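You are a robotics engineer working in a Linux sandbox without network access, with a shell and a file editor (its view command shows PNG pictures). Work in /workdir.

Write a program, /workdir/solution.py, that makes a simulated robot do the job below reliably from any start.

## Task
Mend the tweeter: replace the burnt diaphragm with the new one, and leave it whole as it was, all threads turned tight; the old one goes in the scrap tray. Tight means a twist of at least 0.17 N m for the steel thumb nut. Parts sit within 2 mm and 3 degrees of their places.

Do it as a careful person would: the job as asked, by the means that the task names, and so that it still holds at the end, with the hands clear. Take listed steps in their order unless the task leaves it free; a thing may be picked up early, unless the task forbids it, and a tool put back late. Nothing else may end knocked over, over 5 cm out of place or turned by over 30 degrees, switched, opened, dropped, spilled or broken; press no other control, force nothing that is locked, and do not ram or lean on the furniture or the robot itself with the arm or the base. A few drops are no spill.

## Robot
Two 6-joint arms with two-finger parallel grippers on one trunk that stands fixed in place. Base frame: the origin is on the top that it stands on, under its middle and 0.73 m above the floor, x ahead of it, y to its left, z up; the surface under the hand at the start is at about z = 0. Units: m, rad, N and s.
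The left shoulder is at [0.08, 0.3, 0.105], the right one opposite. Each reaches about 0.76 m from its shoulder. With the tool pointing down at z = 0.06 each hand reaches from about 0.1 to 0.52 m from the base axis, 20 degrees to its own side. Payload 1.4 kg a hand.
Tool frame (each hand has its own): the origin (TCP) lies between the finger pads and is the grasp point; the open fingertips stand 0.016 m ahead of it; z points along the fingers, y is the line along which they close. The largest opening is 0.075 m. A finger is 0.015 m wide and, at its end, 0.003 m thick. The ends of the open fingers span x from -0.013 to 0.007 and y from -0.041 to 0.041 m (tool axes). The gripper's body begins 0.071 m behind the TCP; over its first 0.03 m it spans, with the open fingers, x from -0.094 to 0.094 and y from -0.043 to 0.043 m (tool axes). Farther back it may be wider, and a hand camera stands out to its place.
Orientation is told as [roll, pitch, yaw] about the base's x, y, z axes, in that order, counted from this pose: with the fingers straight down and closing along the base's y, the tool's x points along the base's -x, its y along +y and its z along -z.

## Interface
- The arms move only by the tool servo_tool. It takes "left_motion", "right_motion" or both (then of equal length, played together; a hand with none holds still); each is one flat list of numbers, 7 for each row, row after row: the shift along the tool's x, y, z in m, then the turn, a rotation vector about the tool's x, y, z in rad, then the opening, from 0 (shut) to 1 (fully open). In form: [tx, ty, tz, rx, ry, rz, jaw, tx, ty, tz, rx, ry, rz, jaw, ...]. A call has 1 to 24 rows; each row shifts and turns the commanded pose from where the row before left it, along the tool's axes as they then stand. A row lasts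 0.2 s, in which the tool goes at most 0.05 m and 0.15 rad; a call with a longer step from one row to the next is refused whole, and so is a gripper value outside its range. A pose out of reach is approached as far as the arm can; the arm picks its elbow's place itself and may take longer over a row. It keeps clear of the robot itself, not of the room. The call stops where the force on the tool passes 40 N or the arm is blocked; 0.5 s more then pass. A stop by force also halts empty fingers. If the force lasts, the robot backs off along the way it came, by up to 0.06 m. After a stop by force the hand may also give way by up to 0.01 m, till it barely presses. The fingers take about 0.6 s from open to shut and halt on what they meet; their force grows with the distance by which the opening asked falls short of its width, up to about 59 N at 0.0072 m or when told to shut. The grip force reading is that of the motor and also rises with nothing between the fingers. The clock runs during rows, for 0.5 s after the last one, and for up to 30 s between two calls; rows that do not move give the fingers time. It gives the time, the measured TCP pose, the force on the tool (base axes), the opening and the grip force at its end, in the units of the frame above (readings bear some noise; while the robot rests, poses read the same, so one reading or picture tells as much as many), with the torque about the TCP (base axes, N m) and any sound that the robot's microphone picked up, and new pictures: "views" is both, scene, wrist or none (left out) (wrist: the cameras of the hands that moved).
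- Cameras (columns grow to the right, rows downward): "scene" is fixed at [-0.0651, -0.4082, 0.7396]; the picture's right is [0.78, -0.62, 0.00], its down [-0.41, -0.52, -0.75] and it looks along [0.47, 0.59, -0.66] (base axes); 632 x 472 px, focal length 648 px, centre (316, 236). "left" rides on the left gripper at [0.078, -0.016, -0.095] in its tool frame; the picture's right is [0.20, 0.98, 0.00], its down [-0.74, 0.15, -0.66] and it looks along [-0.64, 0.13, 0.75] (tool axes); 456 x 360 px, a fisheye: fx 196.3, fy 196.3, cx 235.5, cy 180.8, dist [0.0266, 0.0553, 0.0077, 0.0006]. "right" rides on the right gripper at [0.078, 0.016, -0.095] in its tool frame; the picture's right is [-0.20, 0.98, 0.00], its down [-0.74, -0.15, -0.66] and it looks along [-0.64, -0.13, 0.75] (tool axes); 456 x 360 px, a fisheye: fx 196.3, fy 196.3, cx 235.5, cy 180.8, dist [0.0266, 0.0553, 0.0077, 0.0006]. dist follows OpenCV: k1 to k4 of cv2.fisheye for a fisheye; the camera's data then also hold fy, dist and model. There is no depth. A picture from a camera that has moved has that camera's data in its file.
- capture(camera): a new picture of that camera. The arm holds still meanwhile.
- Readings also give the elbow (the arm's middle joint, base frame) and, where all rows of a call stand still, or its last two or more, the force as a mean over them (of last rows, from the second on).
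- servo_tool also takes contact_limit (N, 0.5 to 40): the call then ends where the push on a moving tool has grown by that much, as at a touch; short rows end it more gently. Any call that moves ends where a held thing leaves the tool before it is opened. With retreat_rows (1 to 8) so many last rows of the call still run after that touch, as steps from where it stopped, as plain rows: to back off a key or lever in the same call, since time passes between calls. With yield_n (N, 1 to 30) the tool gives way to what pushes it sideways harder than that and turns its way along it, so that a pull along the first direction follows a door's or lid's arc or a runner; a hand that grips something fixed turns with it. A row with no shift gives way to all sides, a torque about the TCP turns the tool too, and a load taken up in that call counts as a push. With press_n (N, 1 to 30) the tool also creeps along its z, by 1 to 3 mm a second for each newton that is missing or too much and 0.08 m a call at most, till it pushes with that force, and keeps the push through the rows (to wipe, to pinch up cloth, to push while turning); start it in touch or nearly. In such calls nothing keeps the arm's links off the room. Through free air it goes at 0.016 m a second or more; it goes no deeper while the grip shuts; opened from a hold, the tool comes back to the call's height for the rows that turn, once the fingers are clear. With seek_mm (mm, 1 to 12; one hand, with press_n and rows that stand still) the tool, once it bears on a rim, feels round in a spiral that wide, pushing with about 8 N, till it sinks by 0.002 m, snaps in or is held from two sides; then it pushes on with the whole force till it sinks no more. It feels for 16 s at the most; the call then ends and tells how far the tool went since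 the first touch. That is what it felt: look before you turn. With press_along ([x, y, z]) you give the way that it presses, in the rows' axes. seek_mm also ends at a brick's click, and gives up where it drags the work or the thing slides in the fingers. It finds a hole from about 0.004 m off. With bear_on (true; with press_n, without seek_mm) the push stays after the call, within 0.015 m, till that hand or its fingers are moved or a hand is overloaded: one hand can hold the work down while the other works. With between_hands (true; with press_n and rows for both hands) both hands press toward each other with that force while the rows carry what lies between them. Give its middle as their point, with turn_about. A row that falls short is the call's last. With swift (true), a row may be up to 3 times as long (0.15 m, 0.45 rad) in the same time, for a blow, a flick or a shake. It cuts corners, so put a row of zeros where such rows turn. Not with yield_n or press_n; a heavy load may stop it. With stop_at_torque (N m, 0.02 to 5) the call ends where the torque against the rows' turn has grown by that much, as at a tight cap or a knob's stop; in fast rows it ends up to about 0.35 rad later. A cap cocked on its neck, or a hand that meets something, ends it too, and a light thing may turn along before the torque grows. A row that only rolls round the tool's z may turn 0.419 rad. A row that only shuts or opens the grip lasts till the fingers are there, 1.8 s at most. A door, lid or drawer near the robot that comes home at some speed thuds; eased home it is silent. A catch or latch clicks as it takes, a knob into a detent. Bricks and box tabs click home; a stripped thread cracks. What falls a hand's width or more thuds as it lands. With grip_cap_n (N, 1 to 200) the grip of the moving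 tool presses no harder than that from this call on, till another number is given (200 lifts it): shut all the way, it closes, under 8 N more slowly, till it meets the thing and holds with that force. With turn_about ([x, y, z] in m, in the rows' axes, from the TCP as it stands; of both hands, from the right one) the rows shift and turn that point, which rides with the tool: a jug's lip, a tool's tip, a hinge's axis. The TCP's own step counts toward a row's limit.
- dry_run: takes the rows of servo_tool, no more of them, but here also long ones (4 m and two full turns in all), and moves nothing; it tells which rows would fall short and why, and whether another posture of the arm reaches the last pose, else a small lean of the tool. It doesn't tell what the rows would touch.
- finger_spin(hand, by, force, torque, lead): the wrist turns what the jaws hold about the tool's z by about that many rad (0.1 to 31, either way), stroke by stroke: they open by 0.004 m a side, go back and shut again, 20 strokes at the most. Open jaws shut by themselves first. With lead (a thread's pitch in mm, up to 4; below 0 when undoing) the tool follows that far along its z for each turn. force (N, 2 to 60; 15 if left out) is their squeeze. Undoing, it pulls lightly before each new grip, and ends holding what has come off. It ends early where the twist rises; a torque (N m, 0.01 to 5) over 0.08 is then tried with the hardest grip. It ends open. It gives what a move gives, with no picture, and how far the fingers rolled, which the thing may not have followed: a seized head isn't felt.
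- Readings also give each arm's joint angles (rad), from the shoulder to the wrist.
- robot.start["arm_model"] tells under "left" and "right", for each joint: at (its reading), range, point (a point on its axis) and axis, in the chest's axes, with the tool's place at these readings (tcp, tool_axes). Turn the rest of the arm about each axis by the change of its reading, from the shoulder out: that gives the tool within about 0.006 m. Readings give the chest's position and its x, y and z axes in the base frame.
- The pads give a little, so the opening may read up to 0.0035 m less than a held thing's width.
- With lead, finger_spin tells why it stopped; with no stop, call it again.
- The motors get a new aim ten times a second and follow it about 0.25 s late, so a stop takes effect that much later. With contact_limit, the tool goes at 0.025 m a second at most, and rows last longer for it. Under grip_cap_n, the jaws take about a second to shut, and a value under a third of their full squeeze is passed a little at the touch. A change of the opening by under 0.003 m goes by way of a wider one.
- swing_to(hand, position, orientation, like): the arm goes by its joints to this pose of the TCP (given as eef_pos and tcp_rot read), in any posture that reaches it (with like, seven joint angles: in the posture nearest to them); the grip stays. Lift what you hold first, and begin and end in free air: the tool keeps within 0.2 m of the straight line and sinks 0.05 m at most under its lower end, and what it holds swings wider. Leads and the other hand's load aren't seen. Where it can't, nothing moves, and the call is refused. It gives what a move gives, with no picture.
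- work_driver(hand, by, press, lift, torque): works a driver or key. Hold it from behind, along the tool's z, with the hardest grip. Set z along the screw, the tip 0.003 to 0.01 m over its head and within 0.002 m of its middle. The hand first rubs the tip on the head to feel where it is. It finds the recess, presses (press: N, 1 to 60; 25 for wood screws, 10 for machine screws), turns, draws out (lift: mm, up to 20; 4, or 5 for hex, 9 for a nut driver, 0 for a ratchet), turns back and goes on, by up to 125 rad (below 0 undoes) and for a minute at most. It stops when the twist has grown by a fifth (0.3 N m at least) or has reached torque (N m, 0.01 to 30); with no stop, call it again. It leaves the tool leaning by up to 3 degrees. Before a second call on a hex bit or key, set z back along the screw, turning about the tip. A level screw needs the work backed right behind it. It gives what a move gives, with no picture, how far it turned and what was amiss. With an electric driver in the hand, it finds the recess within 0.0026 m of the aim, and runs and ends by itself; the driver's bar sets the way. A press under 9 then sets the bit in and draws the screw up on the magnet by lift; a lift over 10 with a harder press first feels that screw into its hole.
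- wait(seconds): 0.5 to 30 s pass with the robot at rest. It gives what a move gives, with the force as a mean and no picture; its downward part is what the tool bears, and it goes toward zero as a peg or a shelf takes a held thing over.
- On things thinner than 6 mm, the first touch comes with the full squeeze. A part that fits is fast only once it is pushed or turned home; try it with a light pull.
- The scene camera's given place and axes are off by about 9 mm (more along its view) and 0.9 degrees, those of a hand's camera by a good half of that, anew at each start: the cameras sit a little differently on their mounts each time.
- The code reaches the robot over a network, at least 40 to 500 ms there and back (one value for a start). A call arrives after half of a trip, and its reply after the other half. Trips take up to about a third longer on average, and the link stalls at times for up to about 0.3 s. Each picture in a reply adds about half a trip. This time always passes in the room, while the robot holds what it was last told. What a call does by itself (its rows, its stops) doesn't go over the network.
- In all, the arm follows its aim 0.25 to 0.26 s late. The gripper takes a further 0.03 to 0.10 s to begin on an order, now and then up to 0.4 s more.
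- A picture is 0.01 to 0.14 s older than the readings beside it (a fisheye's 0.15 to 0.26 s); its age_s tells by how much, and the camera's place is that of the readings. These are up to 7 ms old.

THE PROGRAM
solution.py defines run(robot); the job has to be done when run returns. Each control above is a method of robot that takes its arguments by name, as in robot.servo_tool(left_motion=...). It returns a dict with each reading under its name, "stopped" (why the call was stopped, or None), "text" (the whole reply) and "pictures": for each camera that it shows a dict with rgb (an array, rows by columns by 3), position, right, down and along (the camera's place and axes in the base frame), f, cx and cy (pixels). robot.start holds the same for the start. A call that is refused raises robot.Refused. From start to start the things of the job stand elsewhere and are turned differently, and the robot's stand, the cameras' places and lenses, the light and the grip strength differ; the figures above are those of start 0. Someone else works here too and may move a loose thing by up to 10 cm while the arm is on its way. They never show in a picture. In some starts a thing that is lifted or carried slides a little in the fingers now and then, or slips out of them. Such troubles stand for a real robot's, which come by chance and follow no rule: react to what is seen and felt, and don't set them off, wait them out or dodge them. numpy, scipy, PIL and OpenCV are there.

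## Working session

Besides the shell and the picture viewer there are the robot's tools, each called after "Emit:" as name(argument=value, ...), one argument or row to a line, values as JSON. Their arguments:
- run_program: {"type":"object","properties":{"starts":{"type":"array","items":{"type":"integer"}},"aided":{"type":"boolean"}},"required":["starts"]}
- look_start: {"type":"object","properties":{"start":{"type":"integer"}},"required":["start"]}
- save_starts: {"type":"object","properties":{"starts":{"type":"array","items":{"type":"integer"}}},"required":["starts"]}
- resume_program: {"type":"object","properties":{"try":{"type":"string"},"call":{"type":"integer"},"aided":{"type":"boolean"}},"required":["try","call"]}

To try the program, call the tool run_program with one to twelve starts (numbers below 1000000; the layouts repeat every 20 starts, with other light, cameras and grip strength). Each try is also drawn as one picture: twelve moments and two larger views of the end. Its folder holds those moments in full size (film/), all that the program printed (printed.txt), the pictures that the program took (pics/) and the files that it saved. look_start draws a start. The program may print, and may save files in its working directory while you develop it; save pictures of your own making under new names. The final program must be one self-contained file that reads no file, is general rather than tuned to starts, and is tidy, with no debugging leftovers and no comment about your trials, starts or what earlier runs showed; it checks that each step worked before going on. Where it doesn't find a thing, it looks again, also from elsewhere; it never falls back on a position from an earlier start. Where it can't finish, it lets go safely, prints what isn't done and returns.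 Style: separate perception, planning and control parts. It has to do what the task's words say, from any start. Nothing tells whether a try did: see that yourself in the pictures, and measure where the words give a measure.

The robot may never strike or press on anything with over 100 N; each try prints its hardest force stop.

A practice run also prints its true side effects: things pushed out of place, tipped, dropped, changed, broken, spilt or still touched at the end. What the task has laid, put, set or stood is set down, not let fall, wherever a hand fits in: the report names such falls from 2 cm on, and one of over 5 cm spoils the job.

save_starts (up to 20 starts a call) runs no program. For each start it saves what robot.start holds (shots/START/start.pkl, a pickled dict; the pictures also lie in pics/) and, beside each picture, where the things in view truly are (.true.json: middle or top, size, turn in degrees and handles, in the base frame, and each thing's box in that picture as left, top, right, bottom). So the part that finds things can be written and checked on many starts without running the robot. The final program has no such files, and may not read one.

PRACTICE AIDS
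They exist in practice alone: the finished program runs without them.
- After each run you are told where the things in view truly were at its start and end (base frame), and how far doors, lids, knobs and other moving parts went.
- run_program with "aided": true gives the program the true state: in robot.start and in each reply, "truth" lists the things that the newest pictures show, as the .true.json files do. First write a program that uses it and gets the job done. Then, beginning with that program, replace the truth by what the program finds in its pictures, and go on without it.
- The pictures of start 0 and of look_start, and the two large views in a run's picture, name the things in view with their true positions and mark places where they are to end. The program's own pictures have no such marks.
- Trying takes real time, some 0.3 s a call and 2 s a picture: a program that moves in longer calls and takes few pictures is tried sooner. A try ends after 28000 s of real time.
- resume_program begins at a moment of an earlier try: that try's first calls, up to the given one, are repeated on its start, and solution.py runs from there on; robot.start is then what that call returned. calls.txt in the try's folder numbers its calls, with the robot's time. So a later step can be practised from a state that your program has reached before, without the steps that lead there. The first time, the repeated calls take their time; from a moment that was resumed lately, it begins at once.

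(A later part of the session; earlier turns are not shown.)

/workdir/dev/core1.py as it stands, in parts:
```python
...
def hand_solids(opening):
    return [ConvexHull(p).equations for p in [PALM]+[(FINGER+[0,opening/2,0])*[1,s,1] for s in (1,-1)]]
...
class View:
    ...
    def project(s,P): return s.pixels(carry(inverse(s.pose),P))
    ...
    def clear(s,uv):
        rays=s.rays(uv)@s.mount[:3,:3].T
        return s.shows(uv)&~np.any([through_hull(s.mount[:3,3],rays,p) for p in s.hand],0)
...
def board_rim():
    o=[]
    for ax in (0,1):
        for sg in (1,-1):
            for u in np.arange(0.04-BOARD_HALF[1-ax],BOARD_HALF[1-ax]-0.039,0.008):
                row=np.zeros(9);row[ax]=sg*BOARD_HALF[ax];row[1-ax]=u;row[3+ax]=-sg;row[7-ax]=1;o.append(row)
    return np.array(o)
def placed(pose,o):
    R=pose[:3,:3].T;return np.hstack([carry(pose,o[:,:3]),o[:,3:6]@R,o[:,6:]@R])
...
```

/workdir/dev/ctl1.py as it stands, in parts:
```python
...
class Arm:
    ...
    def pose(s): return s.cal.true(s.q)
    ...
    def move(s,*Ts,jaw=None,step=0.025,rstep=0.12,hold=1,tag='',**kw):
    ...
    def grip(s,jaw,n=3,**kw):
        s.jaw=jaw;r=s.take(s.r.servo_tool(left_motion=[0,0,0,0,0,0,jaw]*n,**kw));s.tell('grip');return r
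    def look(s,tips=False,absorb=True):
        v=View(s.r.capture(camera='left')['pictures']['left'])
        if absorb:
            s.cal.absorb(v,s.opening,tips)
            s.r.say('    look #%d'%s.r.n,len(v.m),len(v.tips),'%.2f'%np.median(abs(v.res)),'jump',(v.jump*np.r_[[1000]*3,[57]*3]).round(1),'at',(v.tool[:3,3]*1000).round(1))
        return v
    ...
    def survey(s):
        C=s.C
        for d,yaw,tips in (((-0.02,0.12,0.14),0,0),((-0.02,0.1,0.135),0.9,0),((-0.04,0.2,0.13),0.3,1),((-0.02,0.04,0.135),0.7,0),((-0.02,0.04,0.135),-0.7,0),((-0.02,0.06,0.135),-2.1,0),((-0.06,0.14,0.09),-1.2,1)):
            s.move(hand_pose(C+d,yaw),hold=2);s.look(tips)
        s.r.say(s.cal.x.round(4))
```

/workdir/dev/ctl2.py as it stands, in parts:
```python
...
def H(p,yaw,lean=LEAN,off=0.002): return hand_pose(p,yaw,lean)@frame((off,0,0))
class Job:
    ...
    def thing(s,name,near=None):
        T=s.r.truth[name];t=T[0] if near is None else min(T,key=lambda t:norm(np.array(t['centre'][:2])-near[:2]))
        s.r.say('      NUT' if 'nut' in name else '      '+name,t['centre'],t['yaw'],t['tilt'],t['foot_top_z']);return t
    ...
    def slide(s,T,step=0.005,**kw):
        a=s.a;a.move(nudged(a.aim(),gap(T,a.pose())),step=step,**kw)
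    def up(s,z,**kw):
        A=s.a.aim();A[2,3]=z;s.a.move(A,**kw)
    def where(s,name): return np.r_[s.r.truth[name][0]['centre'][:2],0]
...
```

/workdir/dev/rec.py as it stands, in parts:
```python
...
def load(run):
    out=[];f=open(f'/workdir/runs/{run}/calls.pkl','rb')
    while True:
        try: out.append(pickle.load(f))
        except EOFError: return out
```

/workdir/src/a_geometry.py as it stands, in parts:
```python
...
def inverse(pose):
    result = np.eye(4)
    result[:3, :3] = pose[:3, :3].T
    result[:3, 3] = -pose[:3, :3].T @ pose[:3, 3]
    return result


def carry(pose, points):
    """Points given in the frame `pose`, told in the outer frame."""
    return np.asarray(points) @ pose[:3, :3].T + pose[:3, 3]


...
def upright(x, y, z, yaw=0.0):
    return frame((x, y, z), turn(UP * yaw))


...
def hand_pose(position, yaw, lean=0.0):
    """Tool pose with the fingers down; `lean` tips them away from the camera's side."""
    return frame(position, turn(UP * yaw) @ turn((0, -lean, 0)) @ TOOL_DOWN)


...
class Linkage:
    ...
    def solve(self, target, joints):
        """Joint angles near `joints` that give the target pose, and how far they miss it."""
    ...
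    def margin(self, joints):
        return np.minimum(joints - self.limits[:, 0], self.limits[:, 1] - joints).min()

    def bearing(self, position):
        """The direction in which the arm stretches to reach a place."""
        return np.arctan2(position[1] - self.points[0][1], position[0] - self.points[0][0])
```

View /workdir/v/m.png

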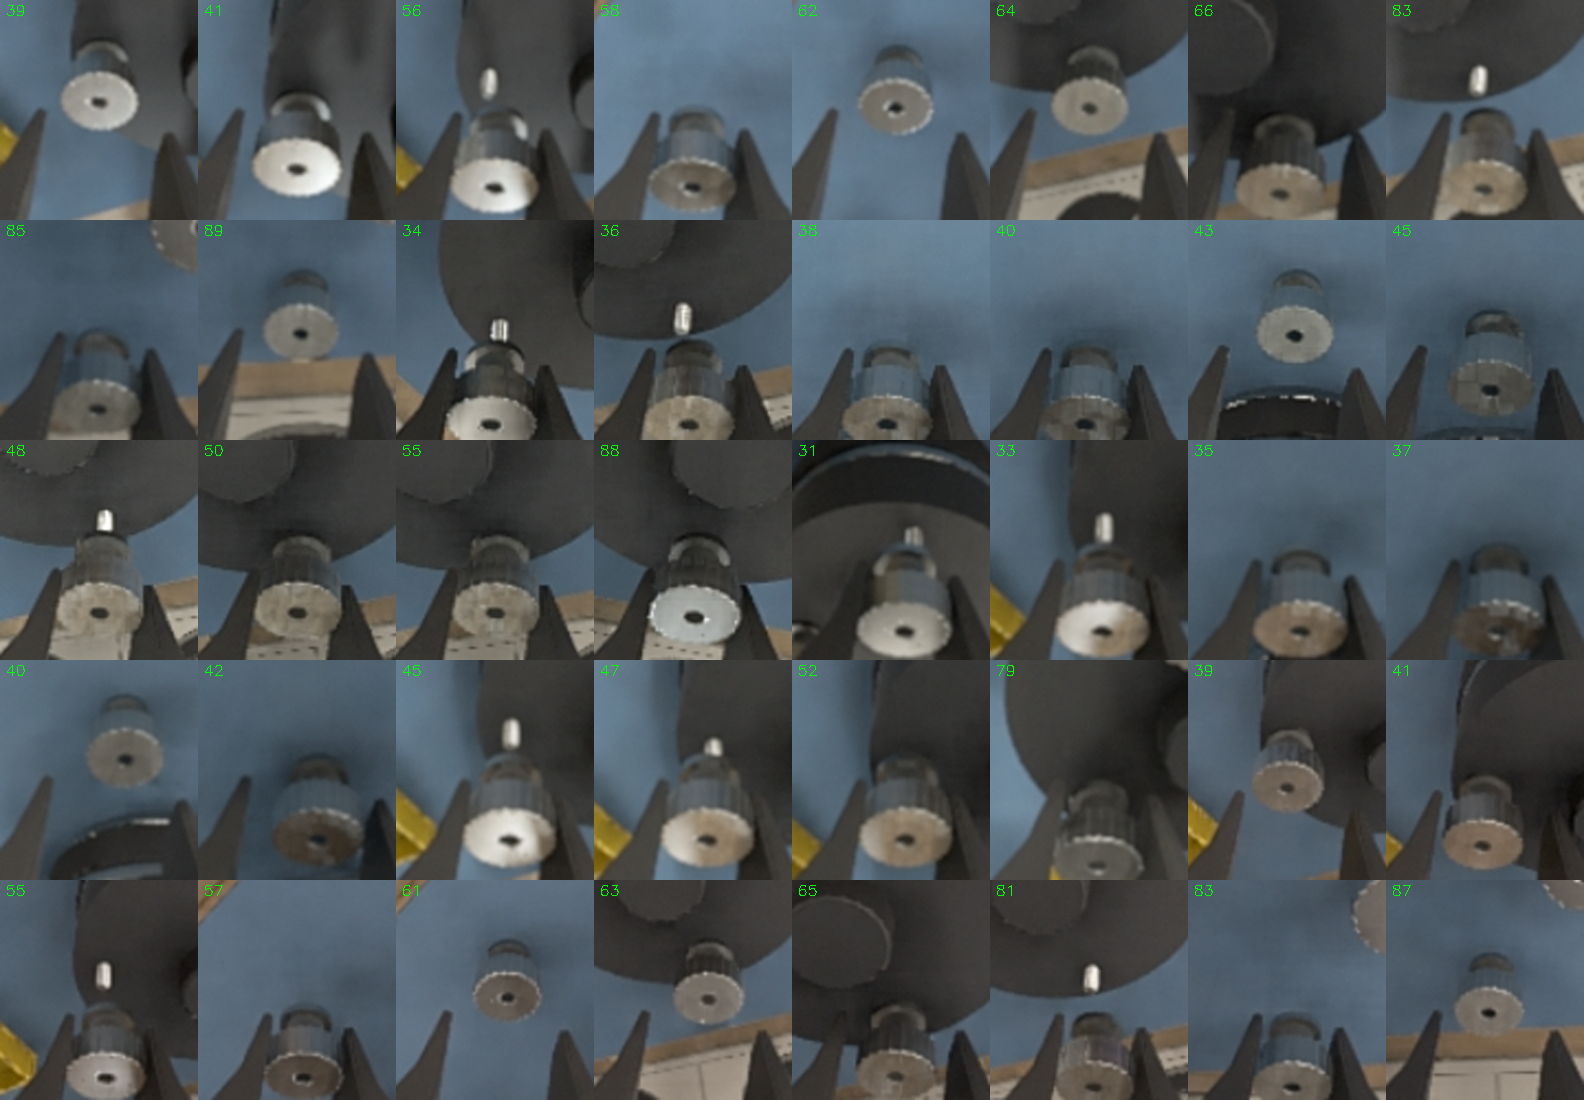

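```bash
cd /workdir; python3 - <<'E'
import sys;sys.path.insert(0,'/workdir/dev')
from ctl2 import *
from rec import load
L=load('007_start0');c=Cal(L[0][2]);v=View(L[0][2]['pictures']['left']);v.hand=hand_solids(0.075);v.mount=c.mount0
rim=placed(upright(0.357,0.065,0.011),board_rim());n=[72,72,32,32]
side=np.argmax(rim[:,3:6]@np.array([[-1,0,0],[1,0,0],[0,-1,0],[0,1,0]]).T,1)
res=[]
for x in (0.24,0.27,0.3,0.33):
 for y in (0.1,0.15,0.2,0.3):
  for z in (0.16,0.19,0.22):
   for yaw in (0,-0.4,-0.8):
    for l in (0,0.1,0.2,0.3):
        T=hand_pose((x,y,z),yaw,l);q,m=c.link.solve(T,c.link.home);m=c.link.margin(q) if m<1e-4 else -1
        if m<0.1: continue
        v.pose=T@c.mount0;ok=v.clear(v.project(rim[:,:3]))
        res.append((round(sum(np.sqrt(ok[side==k].mean()) for k in range(4)),2),x,y,z,yaw,l,round(m,2),[round(ok[side==k].mean(),2) for k in range(4)]))
res.sort(reverse=True)
for r in res[:6]: print(*r[:-1],np.array(r[-1]))
for r in [r for r in res if r[3]>0.18][:6]: print(*r[:-1],np.array(r[-1]))
import pickle
for k in (0,4,8,18):
    s=pickle.load(open(f'shots/{k}/start.pkl','rb'));print(s['left_eef_pos'],s['left_tcp_rot'],s['right_eef_pos'],s['chest position'])
E
```

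```text
3.8 0.24 0.2 0.19 -0.4 0.3 0.19 [0.67 0.96 1.   1.  ]
3.74 0.24 0.2 0.19 -0.4 0.2 0.11 [0.55 1.   1.   1.  ]
3.72 0.24 0.3 0.19 -0.4 0.3 0.14 [0.65 0.86 1.   0.97]
3.71 0.24 0.15 0.19 -0.4 0.2 0.13 [0.59 0.95 0.94 1.  ]
3.7 0.24 0.2 0.16 -0.4 0.3 0.31 [0.6  0.89 0.97 1.  ]
3.7 0.24 0.15 0.16 -0.4 0.1 0.16 [0.53 0.98 0.97 1.  ]
3.8 0.24 0.2 0.19 -0.4 0.3 0.19 [0.67 0.96 1.   1.  ]
3.74 0.24 0.2 0.19 -0.4 0.2 0.11 [0.55 1.   1.   1.  ]
3.72 0.24 0.3 0.19 -0.4 0.3 0.14 [0.65 0.86 1.   0.97]
3.71 0.24 0.15 0.19 -0.4 0.2 0.13 [0.59 0.95 0.94 1.  ]
3.67 0.24 0.15 0.19 -0.4 0.3 0.21 [0.66 0.89 0.84 1.  ]
3.62 0.27 0.2 0.19 -0.4 0.2 0.13 [0.64 0.7  0.97 1.  ]
[0.3983, 0.2963, 0.1073] [-0.005, 0.021, 0.0] [0.3975, -0.2966, 0.1188] [-0.0, 0.0, 0.105]
[0.3924, 0.2969, 0.1106] [-0.003, 0.044, 0.0] [0.3978, -0.2967, 0.1177] [-0.0001, -0.0001, 0.1051]
[0.3978, 0.2968, 0.1095] [-0.005, 0.021, 0.002] [0.3984, -0.2969, 0.1177] [-0.0002, -0.0, 0.1051]
[0.3963, 0.297, 0.1111] [-0.002, 0.028, 0.002] [0.3967, -0.2963, 0.1193] [-0.0001, 0.0001, 0.105]
```

```bash
cd /workdir; cp solution.py dev/exp008.py; cat > solution.py <<'E'
import sys,os; sys.path.insert(0,'/workdir/dev')
from ctl2 import *
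def run(robot):
    robot=Rec(robot);j=Job(robot);a=j.a;C=j.C;N='new diaphragm'
    robot.servo_tool(right_motion=[0.03,-0.012,-0.008,0,0,0,1]*4)
    a.move(hand_pose((0.33,0.27,0.16),-0.2,0.2),hand_pose((0.24,0.2,0.19),-0.4,0.3),hold=2,step=0.04);a.look(absorb=False)
    a.move(hand_pose((0.27,0.12,0.18),-0.5,0.25),hold=2);a.look(absorb=False)
    a.survey()
    for k in range(2):
        D=j.where(N);b=a.cal.link.bearing(D)+0.6*(D[1]<0.2);j.thing(N)
        j.up(0.125);a.move(H(D+UP*0.125,b,0.15,0),jaw=0.95,step=0.04);a.look();j.thing(N);D=j.where(N)
        a.move(H(D+UP*0.06,b,0.15,0));a.look();j.thing(N);D=j.where(N)
        a.move(H(D+UP*0.045,b,0.15,0));j.slide(H(D+UP*0.031,b,0.15,0),0.01);a.look();j.thing(N)
        a.grip(0.052/0.075,3)
        def tell():
            t=j.thing(N);robot.say('INHAND',(carry(inverse(a.pose()),np.array(t['centre']))*1000).round(1),t['tilt'])
        tell();Q=np.array([0.30,0.30,0]) if k==0 else np.array([0.42,0.25,0])
        for P in (D+UP*0.05,D+UP*0.08,D+UP*0.125,(D+Q)/2+[0,-0.03,0.125],Q+UP*0.125,Q+UP*0.09,Q+UP*0.05):
            a.move(H(P,b,0.15,0));tell()
            if P[2]==0.05 or a.last['stopped']: a.look()
        j.slide(H(Q+UP*0.029,b,0.15,0),0.007);a.grip(0.95,3);j.up(0.08);a.look();j.thing(N)
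E
```

```text
(no output)
```

Emit:
run_program(
  starts=[4,7,8,9,10,11,12,14,15,16,17,18],
  aided=true,
)

```text
start 4: the program ran to its end; ended at 96 s after 63 calls; force stops 0; side effects: none; picture: runs/009_start4/film.png
truly, at the start (base frame, m): new diaphragm middle [0.289, 0.307, 0.02], turned 58.0 degrees; rear cover middle [0.367, 0.065, 0.069], turned -90.0 degrees; steel thumb nut middle [0.41, 0.065, 0.089], turned -90.0 degrees; steel thumb nut middle [0.346, 0.102, 0.089], turned -90.0 degrees; steel thumb nut middle [0.346, 0.028, 0.089], turned -90.0 degrees; scrap tray top [0.387, -0.145, 0.015], turned -90.0 degrees; scrap tray middle [0.387, -0.145, 0.023], turned -90.0 degrees; horn tweeter magnet middle [0.367, 0.065, 0.049], turned -90.0 degrees; repair board middle [0.357, 0.065, 0.006], turned -90.0 degrees; tweeter leaflet middle [0.648, 0.067, 0.133], turned -88.0 degrees; flight case left latch middle [0.488, -0.617, -0.015], turned to 0.0 degrees (shut 0.0, open 70.0); cable reeler crank middle [0.306, 0.68, 0.312], turned to 0.0 degrees (shut 0.0, open 360.0)
truly, at the end (base frame, m): new diaphragm middle [0.304, 0.338, 0.02], turned 52.0 degrees; rear cover middle [0.367, 0.065, 0.069], turned -90.0 degrees; steel thumb nut middle [0.41, 0.065, 0.089], turned -90.0 degrees; steel thumb nut middle [0.346, 0.102, 0.089], turned -90.0 degrees; steel thumb nut middle [0.346, 0.028, 0.089], turned -90.0 degrees; scrap tray top [0.387, -0.145, 0.015], turned -90.0 degrees; horn tweeter magnet middle [0.367, 0.065, 0.049], turned -90.0 degrees; repair board middle [0.357, 0.065, 0.006], turned -90.0 degrees; scrap tray middle [0.387, -0.145, 0.023], turned -90.0 degrees; tweeter leaflet middle [0.648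, 0.067, 0.133], turned -88.0 degrees; flight case left latch middle [0.488, -0.617, -0.015], turned to 0.0 degrees (shut 0.0, open 70.0)
truly, parts that move: flight case left latch turns from 0 (shut) to 70 (open) degrees: 0 at the start, 0 to 0 on the way, 0 at the end; cable reeler crank turns from 0 (shut) to 360 (open) degrees: 0 at the start, 0 to 0 on the way, 0 at the end

start 7: the program ran to its end; ended at 77 s after 63 calls; force stops 0; side effects: none; picture: runs/009_start7/film.png
truly, at the start (base frame, m): new diaphragm middle [0.444, 0.231, 0.02], turned 12.0 degrees; rear cover middle [0.367, 0.065, 0.069], turned -90.0 degrees; steel thumb nut middle [0.41, 0.065, 0.089], turned -90.0 degrees; steel thumb nut middle [0.346, 0.102, 0.089], turned -90.0 degrees; steel thumb nut middle [0.346, 0.028, 0.089], turned -90.0 degrees; scrap tray top [0.387, -0.145, 0.015], turned -90.0 degrees; scrap tray middle [0.387, -0.145, 0.023], turned -90.0 degrees; horn tweeter magnet middle [0.367, 0.065, 0.049], turned -90.0 degrees; repair board middle [0.357, 0.065, 0.006], turned -90.0 degrees; flight case left latch middle [0.488, -0.617, -0.015], turned to 0.0 degrees (shut 0.0, open 70.0); tweeter leaflet middle [0.641, 0.0, 0.133], turned -88.0 degrees; cable reeler crank middle [0.306, 0.68, 0.312], turned to 0.0 degrees (shut 0.0, open 360.0)
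truly, at the end (base frame, m): new diaphragm middle [0.418, 0.249, 0.02], turned 13.0 degrees; rear cover middle [0.367, 0.065, 0.069], turned -90.0 degrees; steel thumb nut middle [0.41, 0.065, 0.089], turned -90.0 degrees; steel thumb nut middle [0.346, 0.102, 0.089], turned -90.0 degrees; steel thumb nut middle [0.346, 0.028, 0.089], turned -90.0 degrees; scrap tray top [0.387, -0.145, 0.015], turned -90.0 degrees; horn tweeter magnet middle [0.367, 0.065, 0.049], turned -90.0 degrees; repair board middle [0.357, 0.065, 0.006], turned -90.0 degrees; scrap tray middle [0.387, -0.145, 0.023], turned -90.0 degrees; tweeter leaflet middle [0.641, 0.0, 0.133], turned -88.0 degrees; flight case left latch middle [0.488, -0.617, -0.015], turned to 0.0 degrees (shut 0.0, open 70.0)
truly, parts that move: flight case left latch turns from 0 (shut) to 70 (open) degrees: 0 at the start, 0 to 0 on the way, 0 at the end; cable reeler crank turns from 0 (shut) to 360 (open) degrees: 0 at the start, 0 to 0 on the way, 0 at the end

start 8: the program ran to its end; ended at 79 s after 63 calls; force stops 0; side effects: none; picture: runs/009_start8/film.png
truly, at the start (base frame, m): new diaphragm middle [0.282, 0.272, 0.02], turned 47.0 degrees; rear cover middle [0.367, 0.065, 0.069], turned -90.0 degrees; steel thumb nut middle [0.41, 0.065, 0.089], turned -90.0 degrees; steel thumb nut middle [0.346, 0.102, 0.089], turned -90.0 degrees; steel thumb nut middle [0.346, 0.028, 0.089], turned -90.0 degrees; scrap tray top [0.387, -0.145, 0.015], turned -90.0 degrees; scrap tray middle [0.387, -0.145, 0.023], turned -90.0 degrees; horn tweeter magnet middle [0.367, 0.065, 0.049], turned -90.0 degrees; repair board middle [0.357, 0.065, 0.006], turned -90.0 degrees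; tweeter leaflet middle [0.641, 0.103, 0.133], turned -92.0 degrees; flight case left latch middle [0.488, -0.617, -0.015], turned to 0.0 degrees (shut 0.0, open 70.0); cable reeler crank middle [0.306, 0.68, 0.312], turned to 0.0 degrees (shut 0.0, open 360.0)
truly, at the end (base frame, m): new diaphragm middle [0.42, 0.248, 0.02], turned 46.0 degrees; rear cover middle [0.367, 0.065, 0.069], turned -90.0 degrees; steel thumb nut middle [0.41, 0.065, 0.089], turned -90.0 degrees; steel thumb nut middle [0.346, 0.102, 0.089], turned -90.0 degrees; steel thumb nut middle [0.346, 0.028, 0.089], turned -90.0 degrees; scrap tray top [0.387, -0.145, 0.015], turned -90.0 degrees; horn tweeter magnet middle [0.367, 0.065, 0.049], turned -90.0 degrees; repair board middle [0.357, 0.065, 0.006], turned -90.0 degrees; tweeter leaflet middle [0.641, 0.103, 0.133], turned -92.0 degrees; scrap tray middle [0.387, -0.145, 0.023], turned -90.0 degrees; flight case left latch middle [0.488, -0.617, -0.015], turned to 0.0 degrees (shut 0.0, open 70.0)
truly, parts that move: flight case left latch turns from 0 (shut) to 70 (open) degrees: 0 at the start, 0 to 0 on the way, 0 at the end; cable reeler crank turns from 0 (shut) to 360 (open) degrees: 0 at the start, 0 to 0 on the way, 0 at the end

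start 9: the program ran to its end; ended at 74 s after 63 calls; force stops 0; side effects: none; picture: runs/009_start9/film.png
truly, at the start (base frame, m): new diaphragm middle [0.33, 0.186, 0.02], turned 95.0 degrees; rear cover middle [0.367, 0.065, 0.069], turned -90.0 degrees; steel thumb nut middle [0.41, 0.065, 0.089], turned -90.0 degrees; steel thumb nut middle [0.346, 0.102, 0.089], turned -90.0 degrees; steel thumb nut middle [0.346, 0.028, 0.089], turned -90.0 degrees; scrap tray top [0.387, -0.145, 0.015], turned -90.0 degrees; scrap tray middle [0.387, -0.145, 0.023], turned -90.0 degrees; horn tweeter magnet middle [0.367, 0.065, 0.049], turned -90.0 degrees; repair board middle [0.357, 0.065, 0.006], turned -90.0 degrees; flight case left latch middle [0.488, -0.617, -0.015], turned to 0.0 degrees (shut 0.0, open 70.0); tweeter leaflet middle [0.653, 0.0, 0.133], turned -92.0 degrees
truly, at the end (base frame, m): new diaphragm middle [0.42, 0.248, 0.02], turned 96.0 degrees; rear cover middle [0.367, 0.065, 0.069], turned -90.0 degrees; steel thumb nut middle [0.41, 0.065, 0.089], turned -90.0 degrees; steel thumb nut middle [0.346, 0.102, 0.089], turned -90.0 degrees; steel thumb nut middle [0.346, 0.028, 0.089], turned -90.0 degrees; scrap tray top [0.387, -0.145, 0.015], turned -90.0 degrees; horn tweeter magnet middle [0.367, 0.065, 0.049], turned -90.0 degrees; repair board middle [0.357, 0.065, 0.006], turned -90.0 degrees; scrap tray middle [0.387, -0.145, 0.023], turned -90.0 degrees; tweeter leaflet middle [0.653, 0.0, 0.133], turned -92.0 degrees; flight case left latch middle [0.488, -0.617, -0.015], turned to 0.0 degrees (shut 0.0, open 70.0)
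truly, parts that move: flight case left latch turns from 0 (shut) to 70 (open) degrees: 0 at the start, 0 to 0 on the way, 0 at the end; cable reeler crank turns from 0 (shut) to 360 (open) degrees: 0 at the start, 0 to 0 on the way, 0 at the end

start 10: the program ran to its end; ended at 75 s after 63 calls; force stops 0; side effects: none; picture: runs/009_start10/film.png
truly, at the start (base frame, m): new diaphragm middle [0.432, 0.174, 0.02], turned 45.0 degrees; rear cover middle [0.367, 0.065, 0.069], turned -90.0 degrees; steel thumb nut middle [0.41, 0.065, 0.089], turned -90.0 degrees; steel thumb nut middle [0.346, 0.102, 0.089], turned -90.0 degrees; steel thumb nut middle [0.346, 0.028, 0.089], turned -90.0 degrees; scrap tray top [0.36, -0.068, 0.015], turned -173.0 degrees; horn tweeter magnet middle [0.367, 0.065, 0.049], turned -90.0 degrees; scrap tray middle [0.36, -0.068, 0.023], turned -173.0 degrees; repair board middle [0.357, 0.065, 0.006], turned -90.0 degrees; tweeter leaflet middle [0.638, 0.132, 0.133], turned -91.0 degrees; flight case left latch middle [0.488, -0.617, -0.015], turned to 0.0 degrees (shut 0.0, open 70.0); cable reeler crank middle [0.306, 0.68, 0.312], turned to 0.0 degrees (shut 0.0, open 360.0)
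truly, at the end (base frame, m): new diaphragm middle [0.419, 0.248, 0.02], turned 44.0 degrees; rear cover middle [0.367, 0.065, 0.069], turned -90.0 degrees; steel thumb nut middle [0.41, 0.065, 0.089], turned -90.0 degrees; steel thumb nut middle [0.346, 0.102, 0.089], turned -90.0 degrees; steel thumb nut middle [0.346, 0.028, 0.089], turned -90.0 degrees; scrap tray top [0.36, -0.068, 0.015], turned -173.0 degrees; horn tweeter magnet middle [0.367, 0.065, 0.049], turned -90.0 degrees; repair board middle [0.357, 0.065, 0.006], turned -90.0 degrees; tweeter leaflet middle [0.638, 0.132, 0.133], turned -91.0 degrees; scrap tray middle [0.36, -0.068, 0.023], turned -173.0 degrees; flight case left latch middle [0.488, -0.617, -0.015], turned to 0.0 degrees (shut 0.0, open 70.0)
truly, parts that move: flight case left latch turns from 0 (shut) to 70 (open) degrees: 0 at the start, 0 to 0 on the way, 0 at the end; cable reeler crank turns from 0 (shut) to 360 (open) degrees: 0 at the start, 0 to 0 on the way, 0 at the end

start 11: the program ran to its end; ended at 73 s after 63 calls; force stops 0; side effects: none; picture: runs/009_start11/film.png
truly, at the start (base frame, m): new diaphragm middle [0.359, 0.278, 0.02], turned 99.0 degrees; rear cover middle [0.367, 0.065, 0.069], turned -90.0 degrees; steel thumb nut middle [0.41, 0.065, 0.089], turned -90.0 degrees; steel thumb nut middle [0.346, 0.102, 0.089], turned -90.0 degrees; steel thumb nut middle [0.346, 0.028, 0.089], turned -90.0 degrees; scrap tray top [0.372, -0.068, 0.015], turned 2.0 degrees; horn tweeter magnet middle [0.367, 0.065, 0.049], turned -90.0 degrees; scrap tray middle [0.372, -0.068, 0.023], turned 2.0 degrees; repair board middle [0.357, 0.065, 0.006], turned -90.0 degrees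; tweeter leaflet middle [0.641, 0.075, 0.133], turned -90.0 degrees; flight case left latch middle [0.488, -0.617, -0.015], turned to 0.0 degrees (shut 0.0, open 70.0); cable reeler crank middle [0.306, 0.68, 0.312], turned to 0.0 degrees (shut 0.0, open 360.0)
truly, at the end (base frame, m): new diaphragm middle [0.418, 0.249, 0.02], turned 100.0 degrees; rear cover middle [0.367, 0.065, 0.069], turned -90.0 degrees; steel thumb nut middle [0.41, 0.065, 0.089], turned -90.0 degrees; steel thumb nut middle [0.346, 0.102, 0.089], turned -90.0 degrees; steel thumb nut middle [0.346, 0.028, 0.089], turned -90.0 degrees; scrap tray top [0.372, -0.068, 0.015], turned 2.0 degrees; horn tweeter magnet middle [0.367, 0.065, 0.049], turned -90.0 degrees; repair board middle [0.357, 0.065, 0.006], turned -90.0 degrees; tweeter leaflet middle [0.641, 0.075, 0.133], turned -90.0 degrees; scrap tray middle [0.372, -0.068, 0.023], turned 2.0 degrees; flight case left latch middle [0.488, -0.617, -0.015], turned to 0.0 degrees (shut 0.0, open 70.0)
truly, parts that move: flight case left latch turns from 0 (shut) to 70 (open) degrees: 0 at the start, 0 to 0 on the way, 0 at the end; cable reeler crank turns from 0 (shut) to 360 (open) degrees: 0 at the start, 0 to 0 on the way, 0 at the end

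start 12: the program ran to its end; ended at 75 s after 63 calls; force stops 0; side effects: none; picture: runs/009_start12/film.png
truly, at the start (base frame, m): new diaphragm middle [0.45, 0.185, 0.02], turned -172.0 degrees; rear cover middle [0.367, 0.065, 0.069], turned -90.0 degrees; steel thumb nut middle [0.41, 0.065, 0.089], turned -90.0 degrees; steel thumb nut middle [0.346, 0.102, 0.089], turned -90.0 degrees; steel thumb nut middle [0.346, 0.028, 0.089], turned -90.0 degrees; scrap tray top [0.387, -0.145, 0.015], turned -90.0 degrees; scrap tray middle [0.387, -0.145, 0.023], turned -90.0 degrees; horn tweeter magnet middle [0.367, 0.065, 0.049], turned -90.0 degrees; repair board middle [0.357, 0.065, 0.006], turned -90.0 degrees; tweeter leaflet middle [0.646, 0.04, 0.133], turned -91.0 degrees; flight case left latch middle [0.488, -0.617, -0.015], turned to 0.0 degrees (shut 0.0, open 70.0); cable reeler crank middle [0.306, 0.68, 0.312], turned to 0.0 degrees (shut 0.0, open 360.0)
truly, at the end (base frame, m): new diaphragm middle [0.42, 0.248, 0.02], turned -171.0 degrees; rear cover middle [0.367, 0.065, 0.069], turned -90.0 degrees; steel thumb nut middle [0.41, 0.065, 0.089], turned -90.0 degrees; steel thumb nut middle [0.346, 0.102, 0.089], turned -90.0 degrees; steel thumb nut middle [0.346, 0.028, 0.089], turned -90.0 degrees; scrap tray top [0.387, -0.145, 0.015], turned -90.0 degrees; horn tweeter magnet middle [0.367, 0.065, 0.049], turned -90.0 degrees; repair board middle [0.357, 0.065, 0.006], turned -90.0 degrees; scrap tray middle [0.387, -0.145, 0.023], turned -90.0 degrees; tweeter leaflet middle [0.646, 0.04, 0.133], turned -91.0 degrees; flight case left latch middle [0.488, -0.617, -0.015], turned to 0.0 degrees (shut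 0.0, open 70.0)
truly, parts that move: flight case left latch turns from 0 (shut) to 70 (open) degrees: 0 at the start, 0 to 0 on the way, 0 at the end; cable reeler crank turns from 0 (shut) to 360 (open) degrees: 0 at the start, 0 to 0 on the way, 0 at the end

start 14: the program ran to its end; ended at 83 s after 63 calls; force stops 0; side effects: none; picture: runs/009_start14/film.png
truly, at the start (base frame, m): new diaphragm middle [0.448, 0.276, 0.02], turned -44.0 degrees; rear cover middle [0.367, 0.065, 0.069], turned -90.0 degrees; steel thumb nut middle [0.41, 0.065, 0.089], turned -90.0 degrees; steel thumb nut middle [0.346, 0.102, 0.089], turned -90.0 degrees; steel thumb nut middle [0.346, 0.028, 0.089], turned -90.0 degrees; scrap tray top [0.387, -0.145, 0.015], turned -90.0 degrees; scrap tray middle [0.387, -0.145, 0.023], turned -90.0 degrees; horn tweeter magnet middle [0.367, 0.065, 0.049], turned -90.0 degrees; repair board middle [0.357, 0.065, 0.006], turned -90.0 degrees; tweeter leaflet middle [0.653, 0.097, 0.133], turned -85.0 degrees; flight case left latch middle [0.488, -0.617, -0.015], turned to 0.0 degrees (shut 0.0, open 70.0)
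truly, at the end (base frame, m): new diaphragm middle [0.419, 0.249, 0.02], turned -47.0 degrees; rear cover middle [0.367, 0.065, 0.069], turned -90.0 degrees; steel thumb nut middle [0.41, 0.065, 0.089], turned -90.0 degrees; steel thumb nut middle [0.346, 0.102, 0.089], turned -90.0 degrees; steel thumb nut middle [0.346, 0.028, 0.089], turned -90.0 degrees; scrap tray top [0.387, -0.145, 0.015], turned -90.0 degrees; horn tweeter magnet middle [0.367, 0.065, 0.049], turned -90.0 degrees; repair board middle [0.357, 0.065, 0.006], turned -90.0 degrees; scrap tray middle [0.387, -0.145, 0.023], turned -90.0 degrees; tweeter leaflet middle [0.653, 0.097, 0.133], turned -85.0 degrees; flight case left latch middle [0.488, -0.617, -0.015], turned to 0.0 degrees (shut 0.0, open 70.0)
truly, parts that move: flight case left latch turns from 0 (shut) to 70 (open) degrees: 0 at the start, 0 to 0 on the way, 0 at the end

start 15: the program crashed; ended at 38 s after 26 calls; force stops 0; side effects: hd cover is still touched; picture: runs/009_start15/film.png
truly, at the start (base frame, m): new diaphragm middle [0.451, 0.207, 0.02], turned 40.0 degrees; rear cover middle [0.367, 0.065, 0.069], turned -90.0 degrees; steel thumb nut middle [0.41, 0.065, 0.089], turned -90.0 degrees; steel thumb nut middle [0.346, 0.102, 0.089], turned -90.0 degrees; steel thumb nut middle [0.346, 0.028, 0.089], turned -90.0 degrees; scrap tray top [0.387, -0.145, 0.015], turned -90.0 degrees; scrap tray middle [0.387, -0.145, 0.023], turned -90.0 degrees; horn tweeter magnet middle [0.367, 0.065, 0.049], turned -90.0 degrees; repair board middle [0.357, 0.065, 0.006], turned -90.0 degrees; tweeter leaflet middle [0.649, 0.035, 0.133], turned -88.0 degrees; flight case left latch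 middle [0.488, -0.617, -0.015], turned to 0.0 degrees (shut 0.0, open 70.0); cable reeler crank middle [0.306, 0.68, 0.312], turned to 0.0 degrees (shut 0.0, open 360.0)
truly, at the end (base frame, m): new diaphragm middle [0.451, 0.207, 0.02], turned 40.0 degrees; rear cover middle [0.367, 0.065, 0.069], turned -90.0 degrees; steel thumb nut middle [0.41, 0.065, 0.089], turned -90.0 degrees; steel thumb nut middle [0.346, 0.027, 0.089], turned -89.0 degrees; scrap tray top [0.387, -0.145, 0.015], turned -90.0 degrees; horn tweeter magnet middle [0.367, 0.065, 0.049], turned -90.0 degrees; repair board middle [0.357, 0.065, 0.006], turned -90.0 degrees; scrap tray middle [0.387, -0.145, 0.023], turned -90.0 degrees; tweeter leaflet middle [0.649, 0.035, 0.133], turned -88.0 degrees
truly, parts that move: flight case left latch turns from 0 (shut) to 70 (open) degrees: 0 at the start, 0 to 0 on the way, 0 at the end; cable reeler crank turns from 0 (shut) to 360 (open) degrees: 0 at the start, 0 to 0 on the way, 0 at the end
Traceback (most recent call last):
  File "solution.py", line 13, in run
    a.move(H(D+UP*0.045,b,0.15,0));j.slide(H(D+UP*0.031,b,0.15,0),0.01);a.look();j.thing(N)
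                                   ~~~~~~~^^^^^^^^^^^^^^^^^^^^^^^^^^^^^
  File "/workdir/dev/ctl2.py", line 76, in slide
    a=s.a;a.move(nudged(a.aim(),gap(T,a.pose())),step=step,**kw)
          ~~~~~~^^^^^^^^^^^^^^^^^^^^^^^^^^^^^^^^^^^^^^^^^^^^^^^^
  File "/workdir/dev/ctl1.py", line 32, in move
    r=s.take(s.r.servo_tool(left_motion=[float(x) for row in rows[:24] for x in row],**kw));rows=rows[24:]
             ~~~~~~~~~~~~~~^^^^^^^^^^^^^^^^^^^^^^^^^^^^^^^^^^^^^^^^^^^^^^^^^^^^^^^^^^^^^^^
  File "/workdir/dev/rec.py", line 23, in call
    else: r=getattr(s.r,name)(**kw)
            ~~~~~~~~~~~~~~~~~^^^^^^
Refused: row 20 steps farther than a row can; nothing moved

start 16: the program ran to its end; ended at 104 s after 64 calls; force stops 0; side effects: none; picture: runs/009_start16/film.png
truly, at the start (base frame, m): new diaphragm middle [0.313, 0.242, 0.02], turned 100.0 degrees; rear cover middle [0.367, 0.065, 0.069], turned -90.0 degrees; steel thumb nut middle [0.41, 0.065, 0.089], turned -90.0 degrees; steel thumb nut middle [0.346, 0.102, 0.089], turned -90.0 degrees; steel thumb nut middle [0.346, 0.028, 0.089], turned -90.0 degrees; scrap tray top [0.387, -0.145, 0.015], turned -90.0 degrees; scrap tray middle [0.387, -0.145, 0.023], turned -90.0 degrees; horn tweeter magnet middle [0.367, 0.065, 0.049], turned -90.0 degrees; repair board middle [0.357, 0.065, 0.006], turned -90.0 degrees; flight case left latch middle [0.488, -0.617, -0.015], turned to 0.0 degrees (shut 0.0, open 70.0); tweeter leaflet middle [0.651, 0.005, 0.133], turned -93.0 degrees; cable reeler crank middle [0.306, 0.68, 0.312], turned to 0.0 degrees (shut 0.0, open 360.0)
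truly, at the end (base frame, m): new diaphragm middle [0.313, 0.242, 0.02], turned 100.0 degrees; rear cover middle [0.367, 0.065, 0.069], turned -90.0 degrees; steel thumb nut middle [0.41, 0.065, 0.089], turned -90.0 degrees; steel thumb nut middle [0.345, 0.102, 0.089], turned -90.0 degrees; steel thumb nut middle [0.345, 0.027, 0.089], turned -90.0 degrees; scrap tray top [0.387, -0.145, 0.015], turned -90.0 degrees; scrap tray middle [0.387, -0.145, 0.023], turned -90.0 degrees; horn tweeter magnet middle [0.367, 0.065, 0.049], turned -90.0 degrees; repair board middle [0.357, 0.065, 0.006], turned -90.0 degrees; flight case left latch middle [0.488, -0.617, -0.015], turned to 0.0 degrees (shut 0.0, open 70.0); tape drawer middle [0.275, 0.822, 0.0], slid to 0.0 (shut 0.0, open 0.38)
truly, parts that move: flight case left latch turns from 0 (shut) to 70 (open) degrees: 0 at the start, 0 to 0 on the way, 0 at the end; cable reeler crank turns from 0 (shut) to 360 (open) degrees: 0 at the start, 0 to 0 on the way, 0 at the end; tape drawer slides from 0 (shut) to 380 (open) mm: 0 at the start, 0 to 0 on the way, 0 at the end

start 17: the program ran to its end; ended at 74 s after 63 calls; force stops 0; side effects: none; picture: runs/009_start17/film.png
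truly, at the start (base frame, m): new diaphragm middle [0.264, 0.211, 0.02], turned -96.0 degrees; rear cover middle [0.367, 0.065, 0.069], turned -90.0 degrees; steel thumb nut middle [0.41, 0.065, 0.089], turned -90.0 degrees; steel thumb nut middle [0.346, 0.102, 0.089], turned -90.0 degrees; steel thumb nut middle [0.346, 0.028, 0.089], turned -90.0 degrees; scrap tray top [0.387, -0.145, 0.015], turned -90.0 degrees; scrap tray middle [0.387, -0.145, 0.023], turned -90.0 degrees; horn tweeter magnet middle [0.367, 0.065, 0.049], turned -90.0 degrees; repair board middle [0.357, 0.065, 0.006], turned -90.0 degrees; tweeter leaflet middle [0.639, 0.062, 0.133], turned -91.0 degrees; flight case left latch middle [0.488, -0.617, -0.015], turned to 0.0 degrees (shut 0.0, open 70.0); cable reeler crank middle [0.306, 0.68, 0.312], turned to 0.0 degrees (shut 0.0, open 360.0)
truly, at the end (base frame, m): new diaphragm middle [0.421, 0.248, 0.02], turned -96.0 degrees; rear cover middle [0.367, 0.065, 0.069], turned -90.0 degrees; steel thumb nut middle [0.41, 0.065, 0.089], turned -90.0 degrees; steel thumb nut middle [0.346, 0.102, 0.089], turned -90.0 degrees; steel thumb nut middle [0.346, 0.028, 0.089], turned -90.0 degrees; scrap tray top [0.387, -0.145, 0.015], turned -90.0 degrees; horn tweeter magnet middle [0.367, 0.065, 0.049], turned -90.0 degrees; repair board middle [0.357, 0.065, 0.006], turned -90.0 degrees; scrap tray middle [0.387, -0.145, 0.023], turned -90.0 degrees; tweeter leaflet middle [0.639, 0.062, 0.133], turned -91.0 degrees; flight case left latch middle [0.488, -0.617, -0.015], turned to 0.0 degrees (shut 0.0, open 70.0)
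truly, parts that move: flight case left latch turns from 0 (shut) to 70 (open) degrees: 0 at the start, 0 to 0 on the way, 0 at the end; cable reeler crank turns from 0 (shut) to 360 (open) degrees: 0 at the start, 0 to 0 on the way, 0 at the end

start 18: the program ran to its end; ended at 77 s after 64 calls; force stops 0; side effects: none; picture: runs/009_start18/film.png
truly, at the start (base frame, m): new diaphragm middle [0.248, 0.304, 0.02], turned -129.0 degrees; rear cover middle [0.317, 0.065, 0.069], turned -90.0 degrees; steel thumb nut middle [0.36, 0.065, 0.089], turned -90.0 degrees; steel thumb nut middle [0.296, 0.102, 0.089], turned -90.0 degrees; steel thumb nut middle [0.296, 0.028, 0.089], turned -90.0 degrees; scrap tray top [0.337, -0.145, 0.015], turned -90.0 degrees; scrap tray middle [0.337, -0.145, 0.023], turned -90.0 degrees; horn tweeter magnet middle [0.317, 0.065, 0.049], turned -90.0 degrees; repair board middle [0.307, 0.065, 0.006], turned -90.0 degrees; tweeter leaflet middle [0.596, 0.036, 0.133], turned -91.0 degrees; flight case left latch middle [0.438, -0.617, -0.015], turned to 0.0 degrees (shut 0.0, open 70.0)
truly, at the end (base frame, m): new diaphragm middle [0.42, 0.248, 0.02], turned -141.0 degrees; rear cover middle [0.317, 0.065, 0.069], turned -90.0 degrees; steel thumb nut middle [0.36, 0.065, 0.089], turned -90.0 degrees; steel thumb nut middle [0.296, 0.102, 0.089], turned -90.0 degrees; steel thumb nut middle [0.296, 0.028, 0.089], turned -90.0 degrees; scrap tray top [0.337, -0.145, 0.015], turned -90.0 degrees; horn tweeter magnet middle [0.317, 0.065, 0.049], turned -90.0 degrees; repair board middle [0.307, 0.065, 0.006], turned -90.0 degrees; scrap tray middle [0.337, -0.145, 0.023], turned -90.0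 degrees; tweeter leaflet middle [0.596, 0.036, 0.133], turned -91.0 degrees; flight case left latch middle [0.438, -0.617, -0.015], turned to 0.0 degrees (shut 0.0, open 70.0)
truly, parts that move: flight case left latch turns from 0 (shut) to 70 (open) degrees: 0 at the start, 0 to 0 on the way, 0 at the end; cable reeler crank turns from 0 (shut) to 360 (open) degrees: 0 at the start, 0 to 0 on the way, 0 at the end
```

```bash
cd /workdir; for k in 4 7 8 9 10 11 12 14 15 16 17 18; do echo -n "$k: "; grep INHAND runs/009_start$k/log.txt | sed 's/INHAND//; s/  */ /g' | awk 'NR==1||NR==2||NR==8||NR==9||NR==16' | tr '\n' ' '; grep -c -i "stopped" runs/009_start$k/log.txt; done; for k in 4 15 16; do grep look runs/009_start$k/log.txt | head -6 | sed 's/  */ /g' | cut -c1-90; done; grep -h -i stopped runs/009_start*/log.txt | cut -c1-200 | head
```

```text
4:  [-24.9 -7.8 14.3] 0  [-74.7 15.7 40.8] 0  [-64.3 22. 40.6] 0  [-25.3 -4. 8.8] 0  [31.5 90.4 23.6] 0 0
7:  [ 2.6 -0.6 11.6] 0  [ 3.5 -0.4 12.2] 1  [ 1. -1.3 9.9] 0  [ 0.5 -0.5 10.9] 1  [ 0.9 -2.1 10.6] 1 0
8:  [ 0.6 -1. 8.9] 0  [ 0.6 -0.3 9.7] 0  [ 0.3 -0.6 9.7] 0  [ 1. -1.5 10.2] 1  [ 1.6 -1.2 11.1] 1 0
9:  [-0. -1. 9.5] 0  [ 0.5 -1.6 9.2] 0  [ 0.4 -2.3 9.2] 1  [ 1. -1.3 8.3] 0  [ 0.5 -2.2 7.7] 0 0
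10:  [ 3. -0.9 11.1] 0  [ 3.4 -1.5 11.5] 1  [ 2.6 -1.3 11. ] 0  [ 1.1 -1.6 10.1] 0  [ 0.7 -2.4 8.5] 1 0
11:  [ 0.9 -1.8 9.4] 0  [0.9 0.2 9.3] 0  [ 0.7 -2.2 9.8] 1  [ 2. -1.5 10.9] 0  [ 2. -2.6 11.3] 1 0
12:  [ 0.5 0.2 10.5] 0  [-0.6 0.6 11.2] 0  [ 1. -1.4 9.6] 1  [ 0.7 -1.3 8.3] 0  [-0.3 -1.5 8.1] 1 0
14:  [ 7.9 5.2 16.9] 0  [ 8.6 5.7 28.2] 0  [-106. 66.5 48.2] 0  [ 2.4 -0.7 10.5] 0  [ 2.3 -1.1 10.7] 1 0
15: 0
16:  [-131.6 -8.2 46.8] 0  [-137.8 -3.2 48.3] 0  [-162.1 -52.9 57.5] 0  [114.7 65.1 -2.8] 0  [55.9 27.8 38.5] 0 0
17:  [ 1.5 -0.3 9.8] 0  [ 0.9 -1. 9.8] 0  [ 0.4 -1.8 9.4] 1  [-0.1 -1.6 10.4] 0  [-0.2 -2.1 10.1] 0 0
18:  [ 5.3 -1.5 11. ] 1  [ 5.4 -1.3 10.7] 0  [-12.1 -27.1 31.8] 0  [ 1.9 -1.4 9.7] 0  [ 0.7 -2.9 9.8] 0 1
 look #7 161 0 0.09 jump [-5.8 -5.7 4.7 -1. -1.8 -0.5] at [340.5 178.1 145. ]
 look #9 162 0 0.16 jump [ 4. 1.5 0.8 0.2 -1. -0.2] at [351. 165.9 134.9]
 look #11 134 2 0.10 jump [ 0.6 2.7 -8.4 0.1 0.1 -0.1] at [328.3 267.1 121.8]
 look #13 187 0 0.09 jump [ 0.4 2.1 0.3 0. -0.3 0.2] at [347.5 107.9 134.6]
 look #15 167 0 0.14 jump [ 1.1 -0.3 -0.2 -0.1 -0. -0. ] at [346.6 106. 133.6]
 look #17 153 0 0.11 jump [-0.5 -0.6 0.8 -0. -0. 0.2] at [337.8 124.3 132. ]
 look #7 160 0 0.10 jump [-10.7 -8.3 7.6 -2. -4.5 -0.1] at [334.4 177.7 147.7]
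 look #9 164 0 0.17 jump [ 6.3 0.8 -0.1 -0.6 -0.4 -0.2] at [353.5 164.9 135. ]
 look #11 134 1 0.11 jump [ 0.5 0.5 -7.6 -0.2 -0.1 -0. ] at [328. 265.5 122.3]
 look #13 186 0 0.10 jump [ 0.4 1.1 -1. 0. -0.1 0.2] at [346. 107.8 132.1]
 look #15 186 0 0.09 jump [ 0.3 0.6 -0.4 0. -0.1 0.2] at [345.7 107.8 132. ]
 look #17 199 0 0.12 jump [ 0. 0.1 -0.4 -0.1 0.1 0.2] at [335.8 109.3 128.7]
 look #7 155 0 0.08 jump [-1.7 -6.9 -1.4 -0.7 -3.2 -1. ] at [344.5 178.9 137.9]
 look #9 155 0 0.14 jump [-2.1 1.7 0.5 -0.2 -1.1 -0.2] at [347.5 166. 133.7]
 look #11 130 2 0.08 jump [ 1.7 1.8 -1.5 0.1 -0. -0.5] at [329.7 266.5 127.3]
 look #13 182 0 0.11 jump [-0.3 1.6 -0.5 0.1 -0.2 0.2] at [346.7 108.9 133.8]
 look #15 193 0 0.13 jump [ 0.6 0.4 -0.7 0.1 -0. 0.3] at [345.8 108.7 132.7]
 look #17 190 0 0.09 jump [ 0.2 -1.7 0.2 -0.4 0. 0.1] at [328. 113.5 130.4]
#32 servo  t43.0 w1 o0.0516 g0.1 F[0.6, -0.3, 0.8] T[-0.03, 0.04, -0.03] stopped in row 2 (left hand): the held thing left the tool; the commanded pose is now the measured one stopped in row 2 (left h
```

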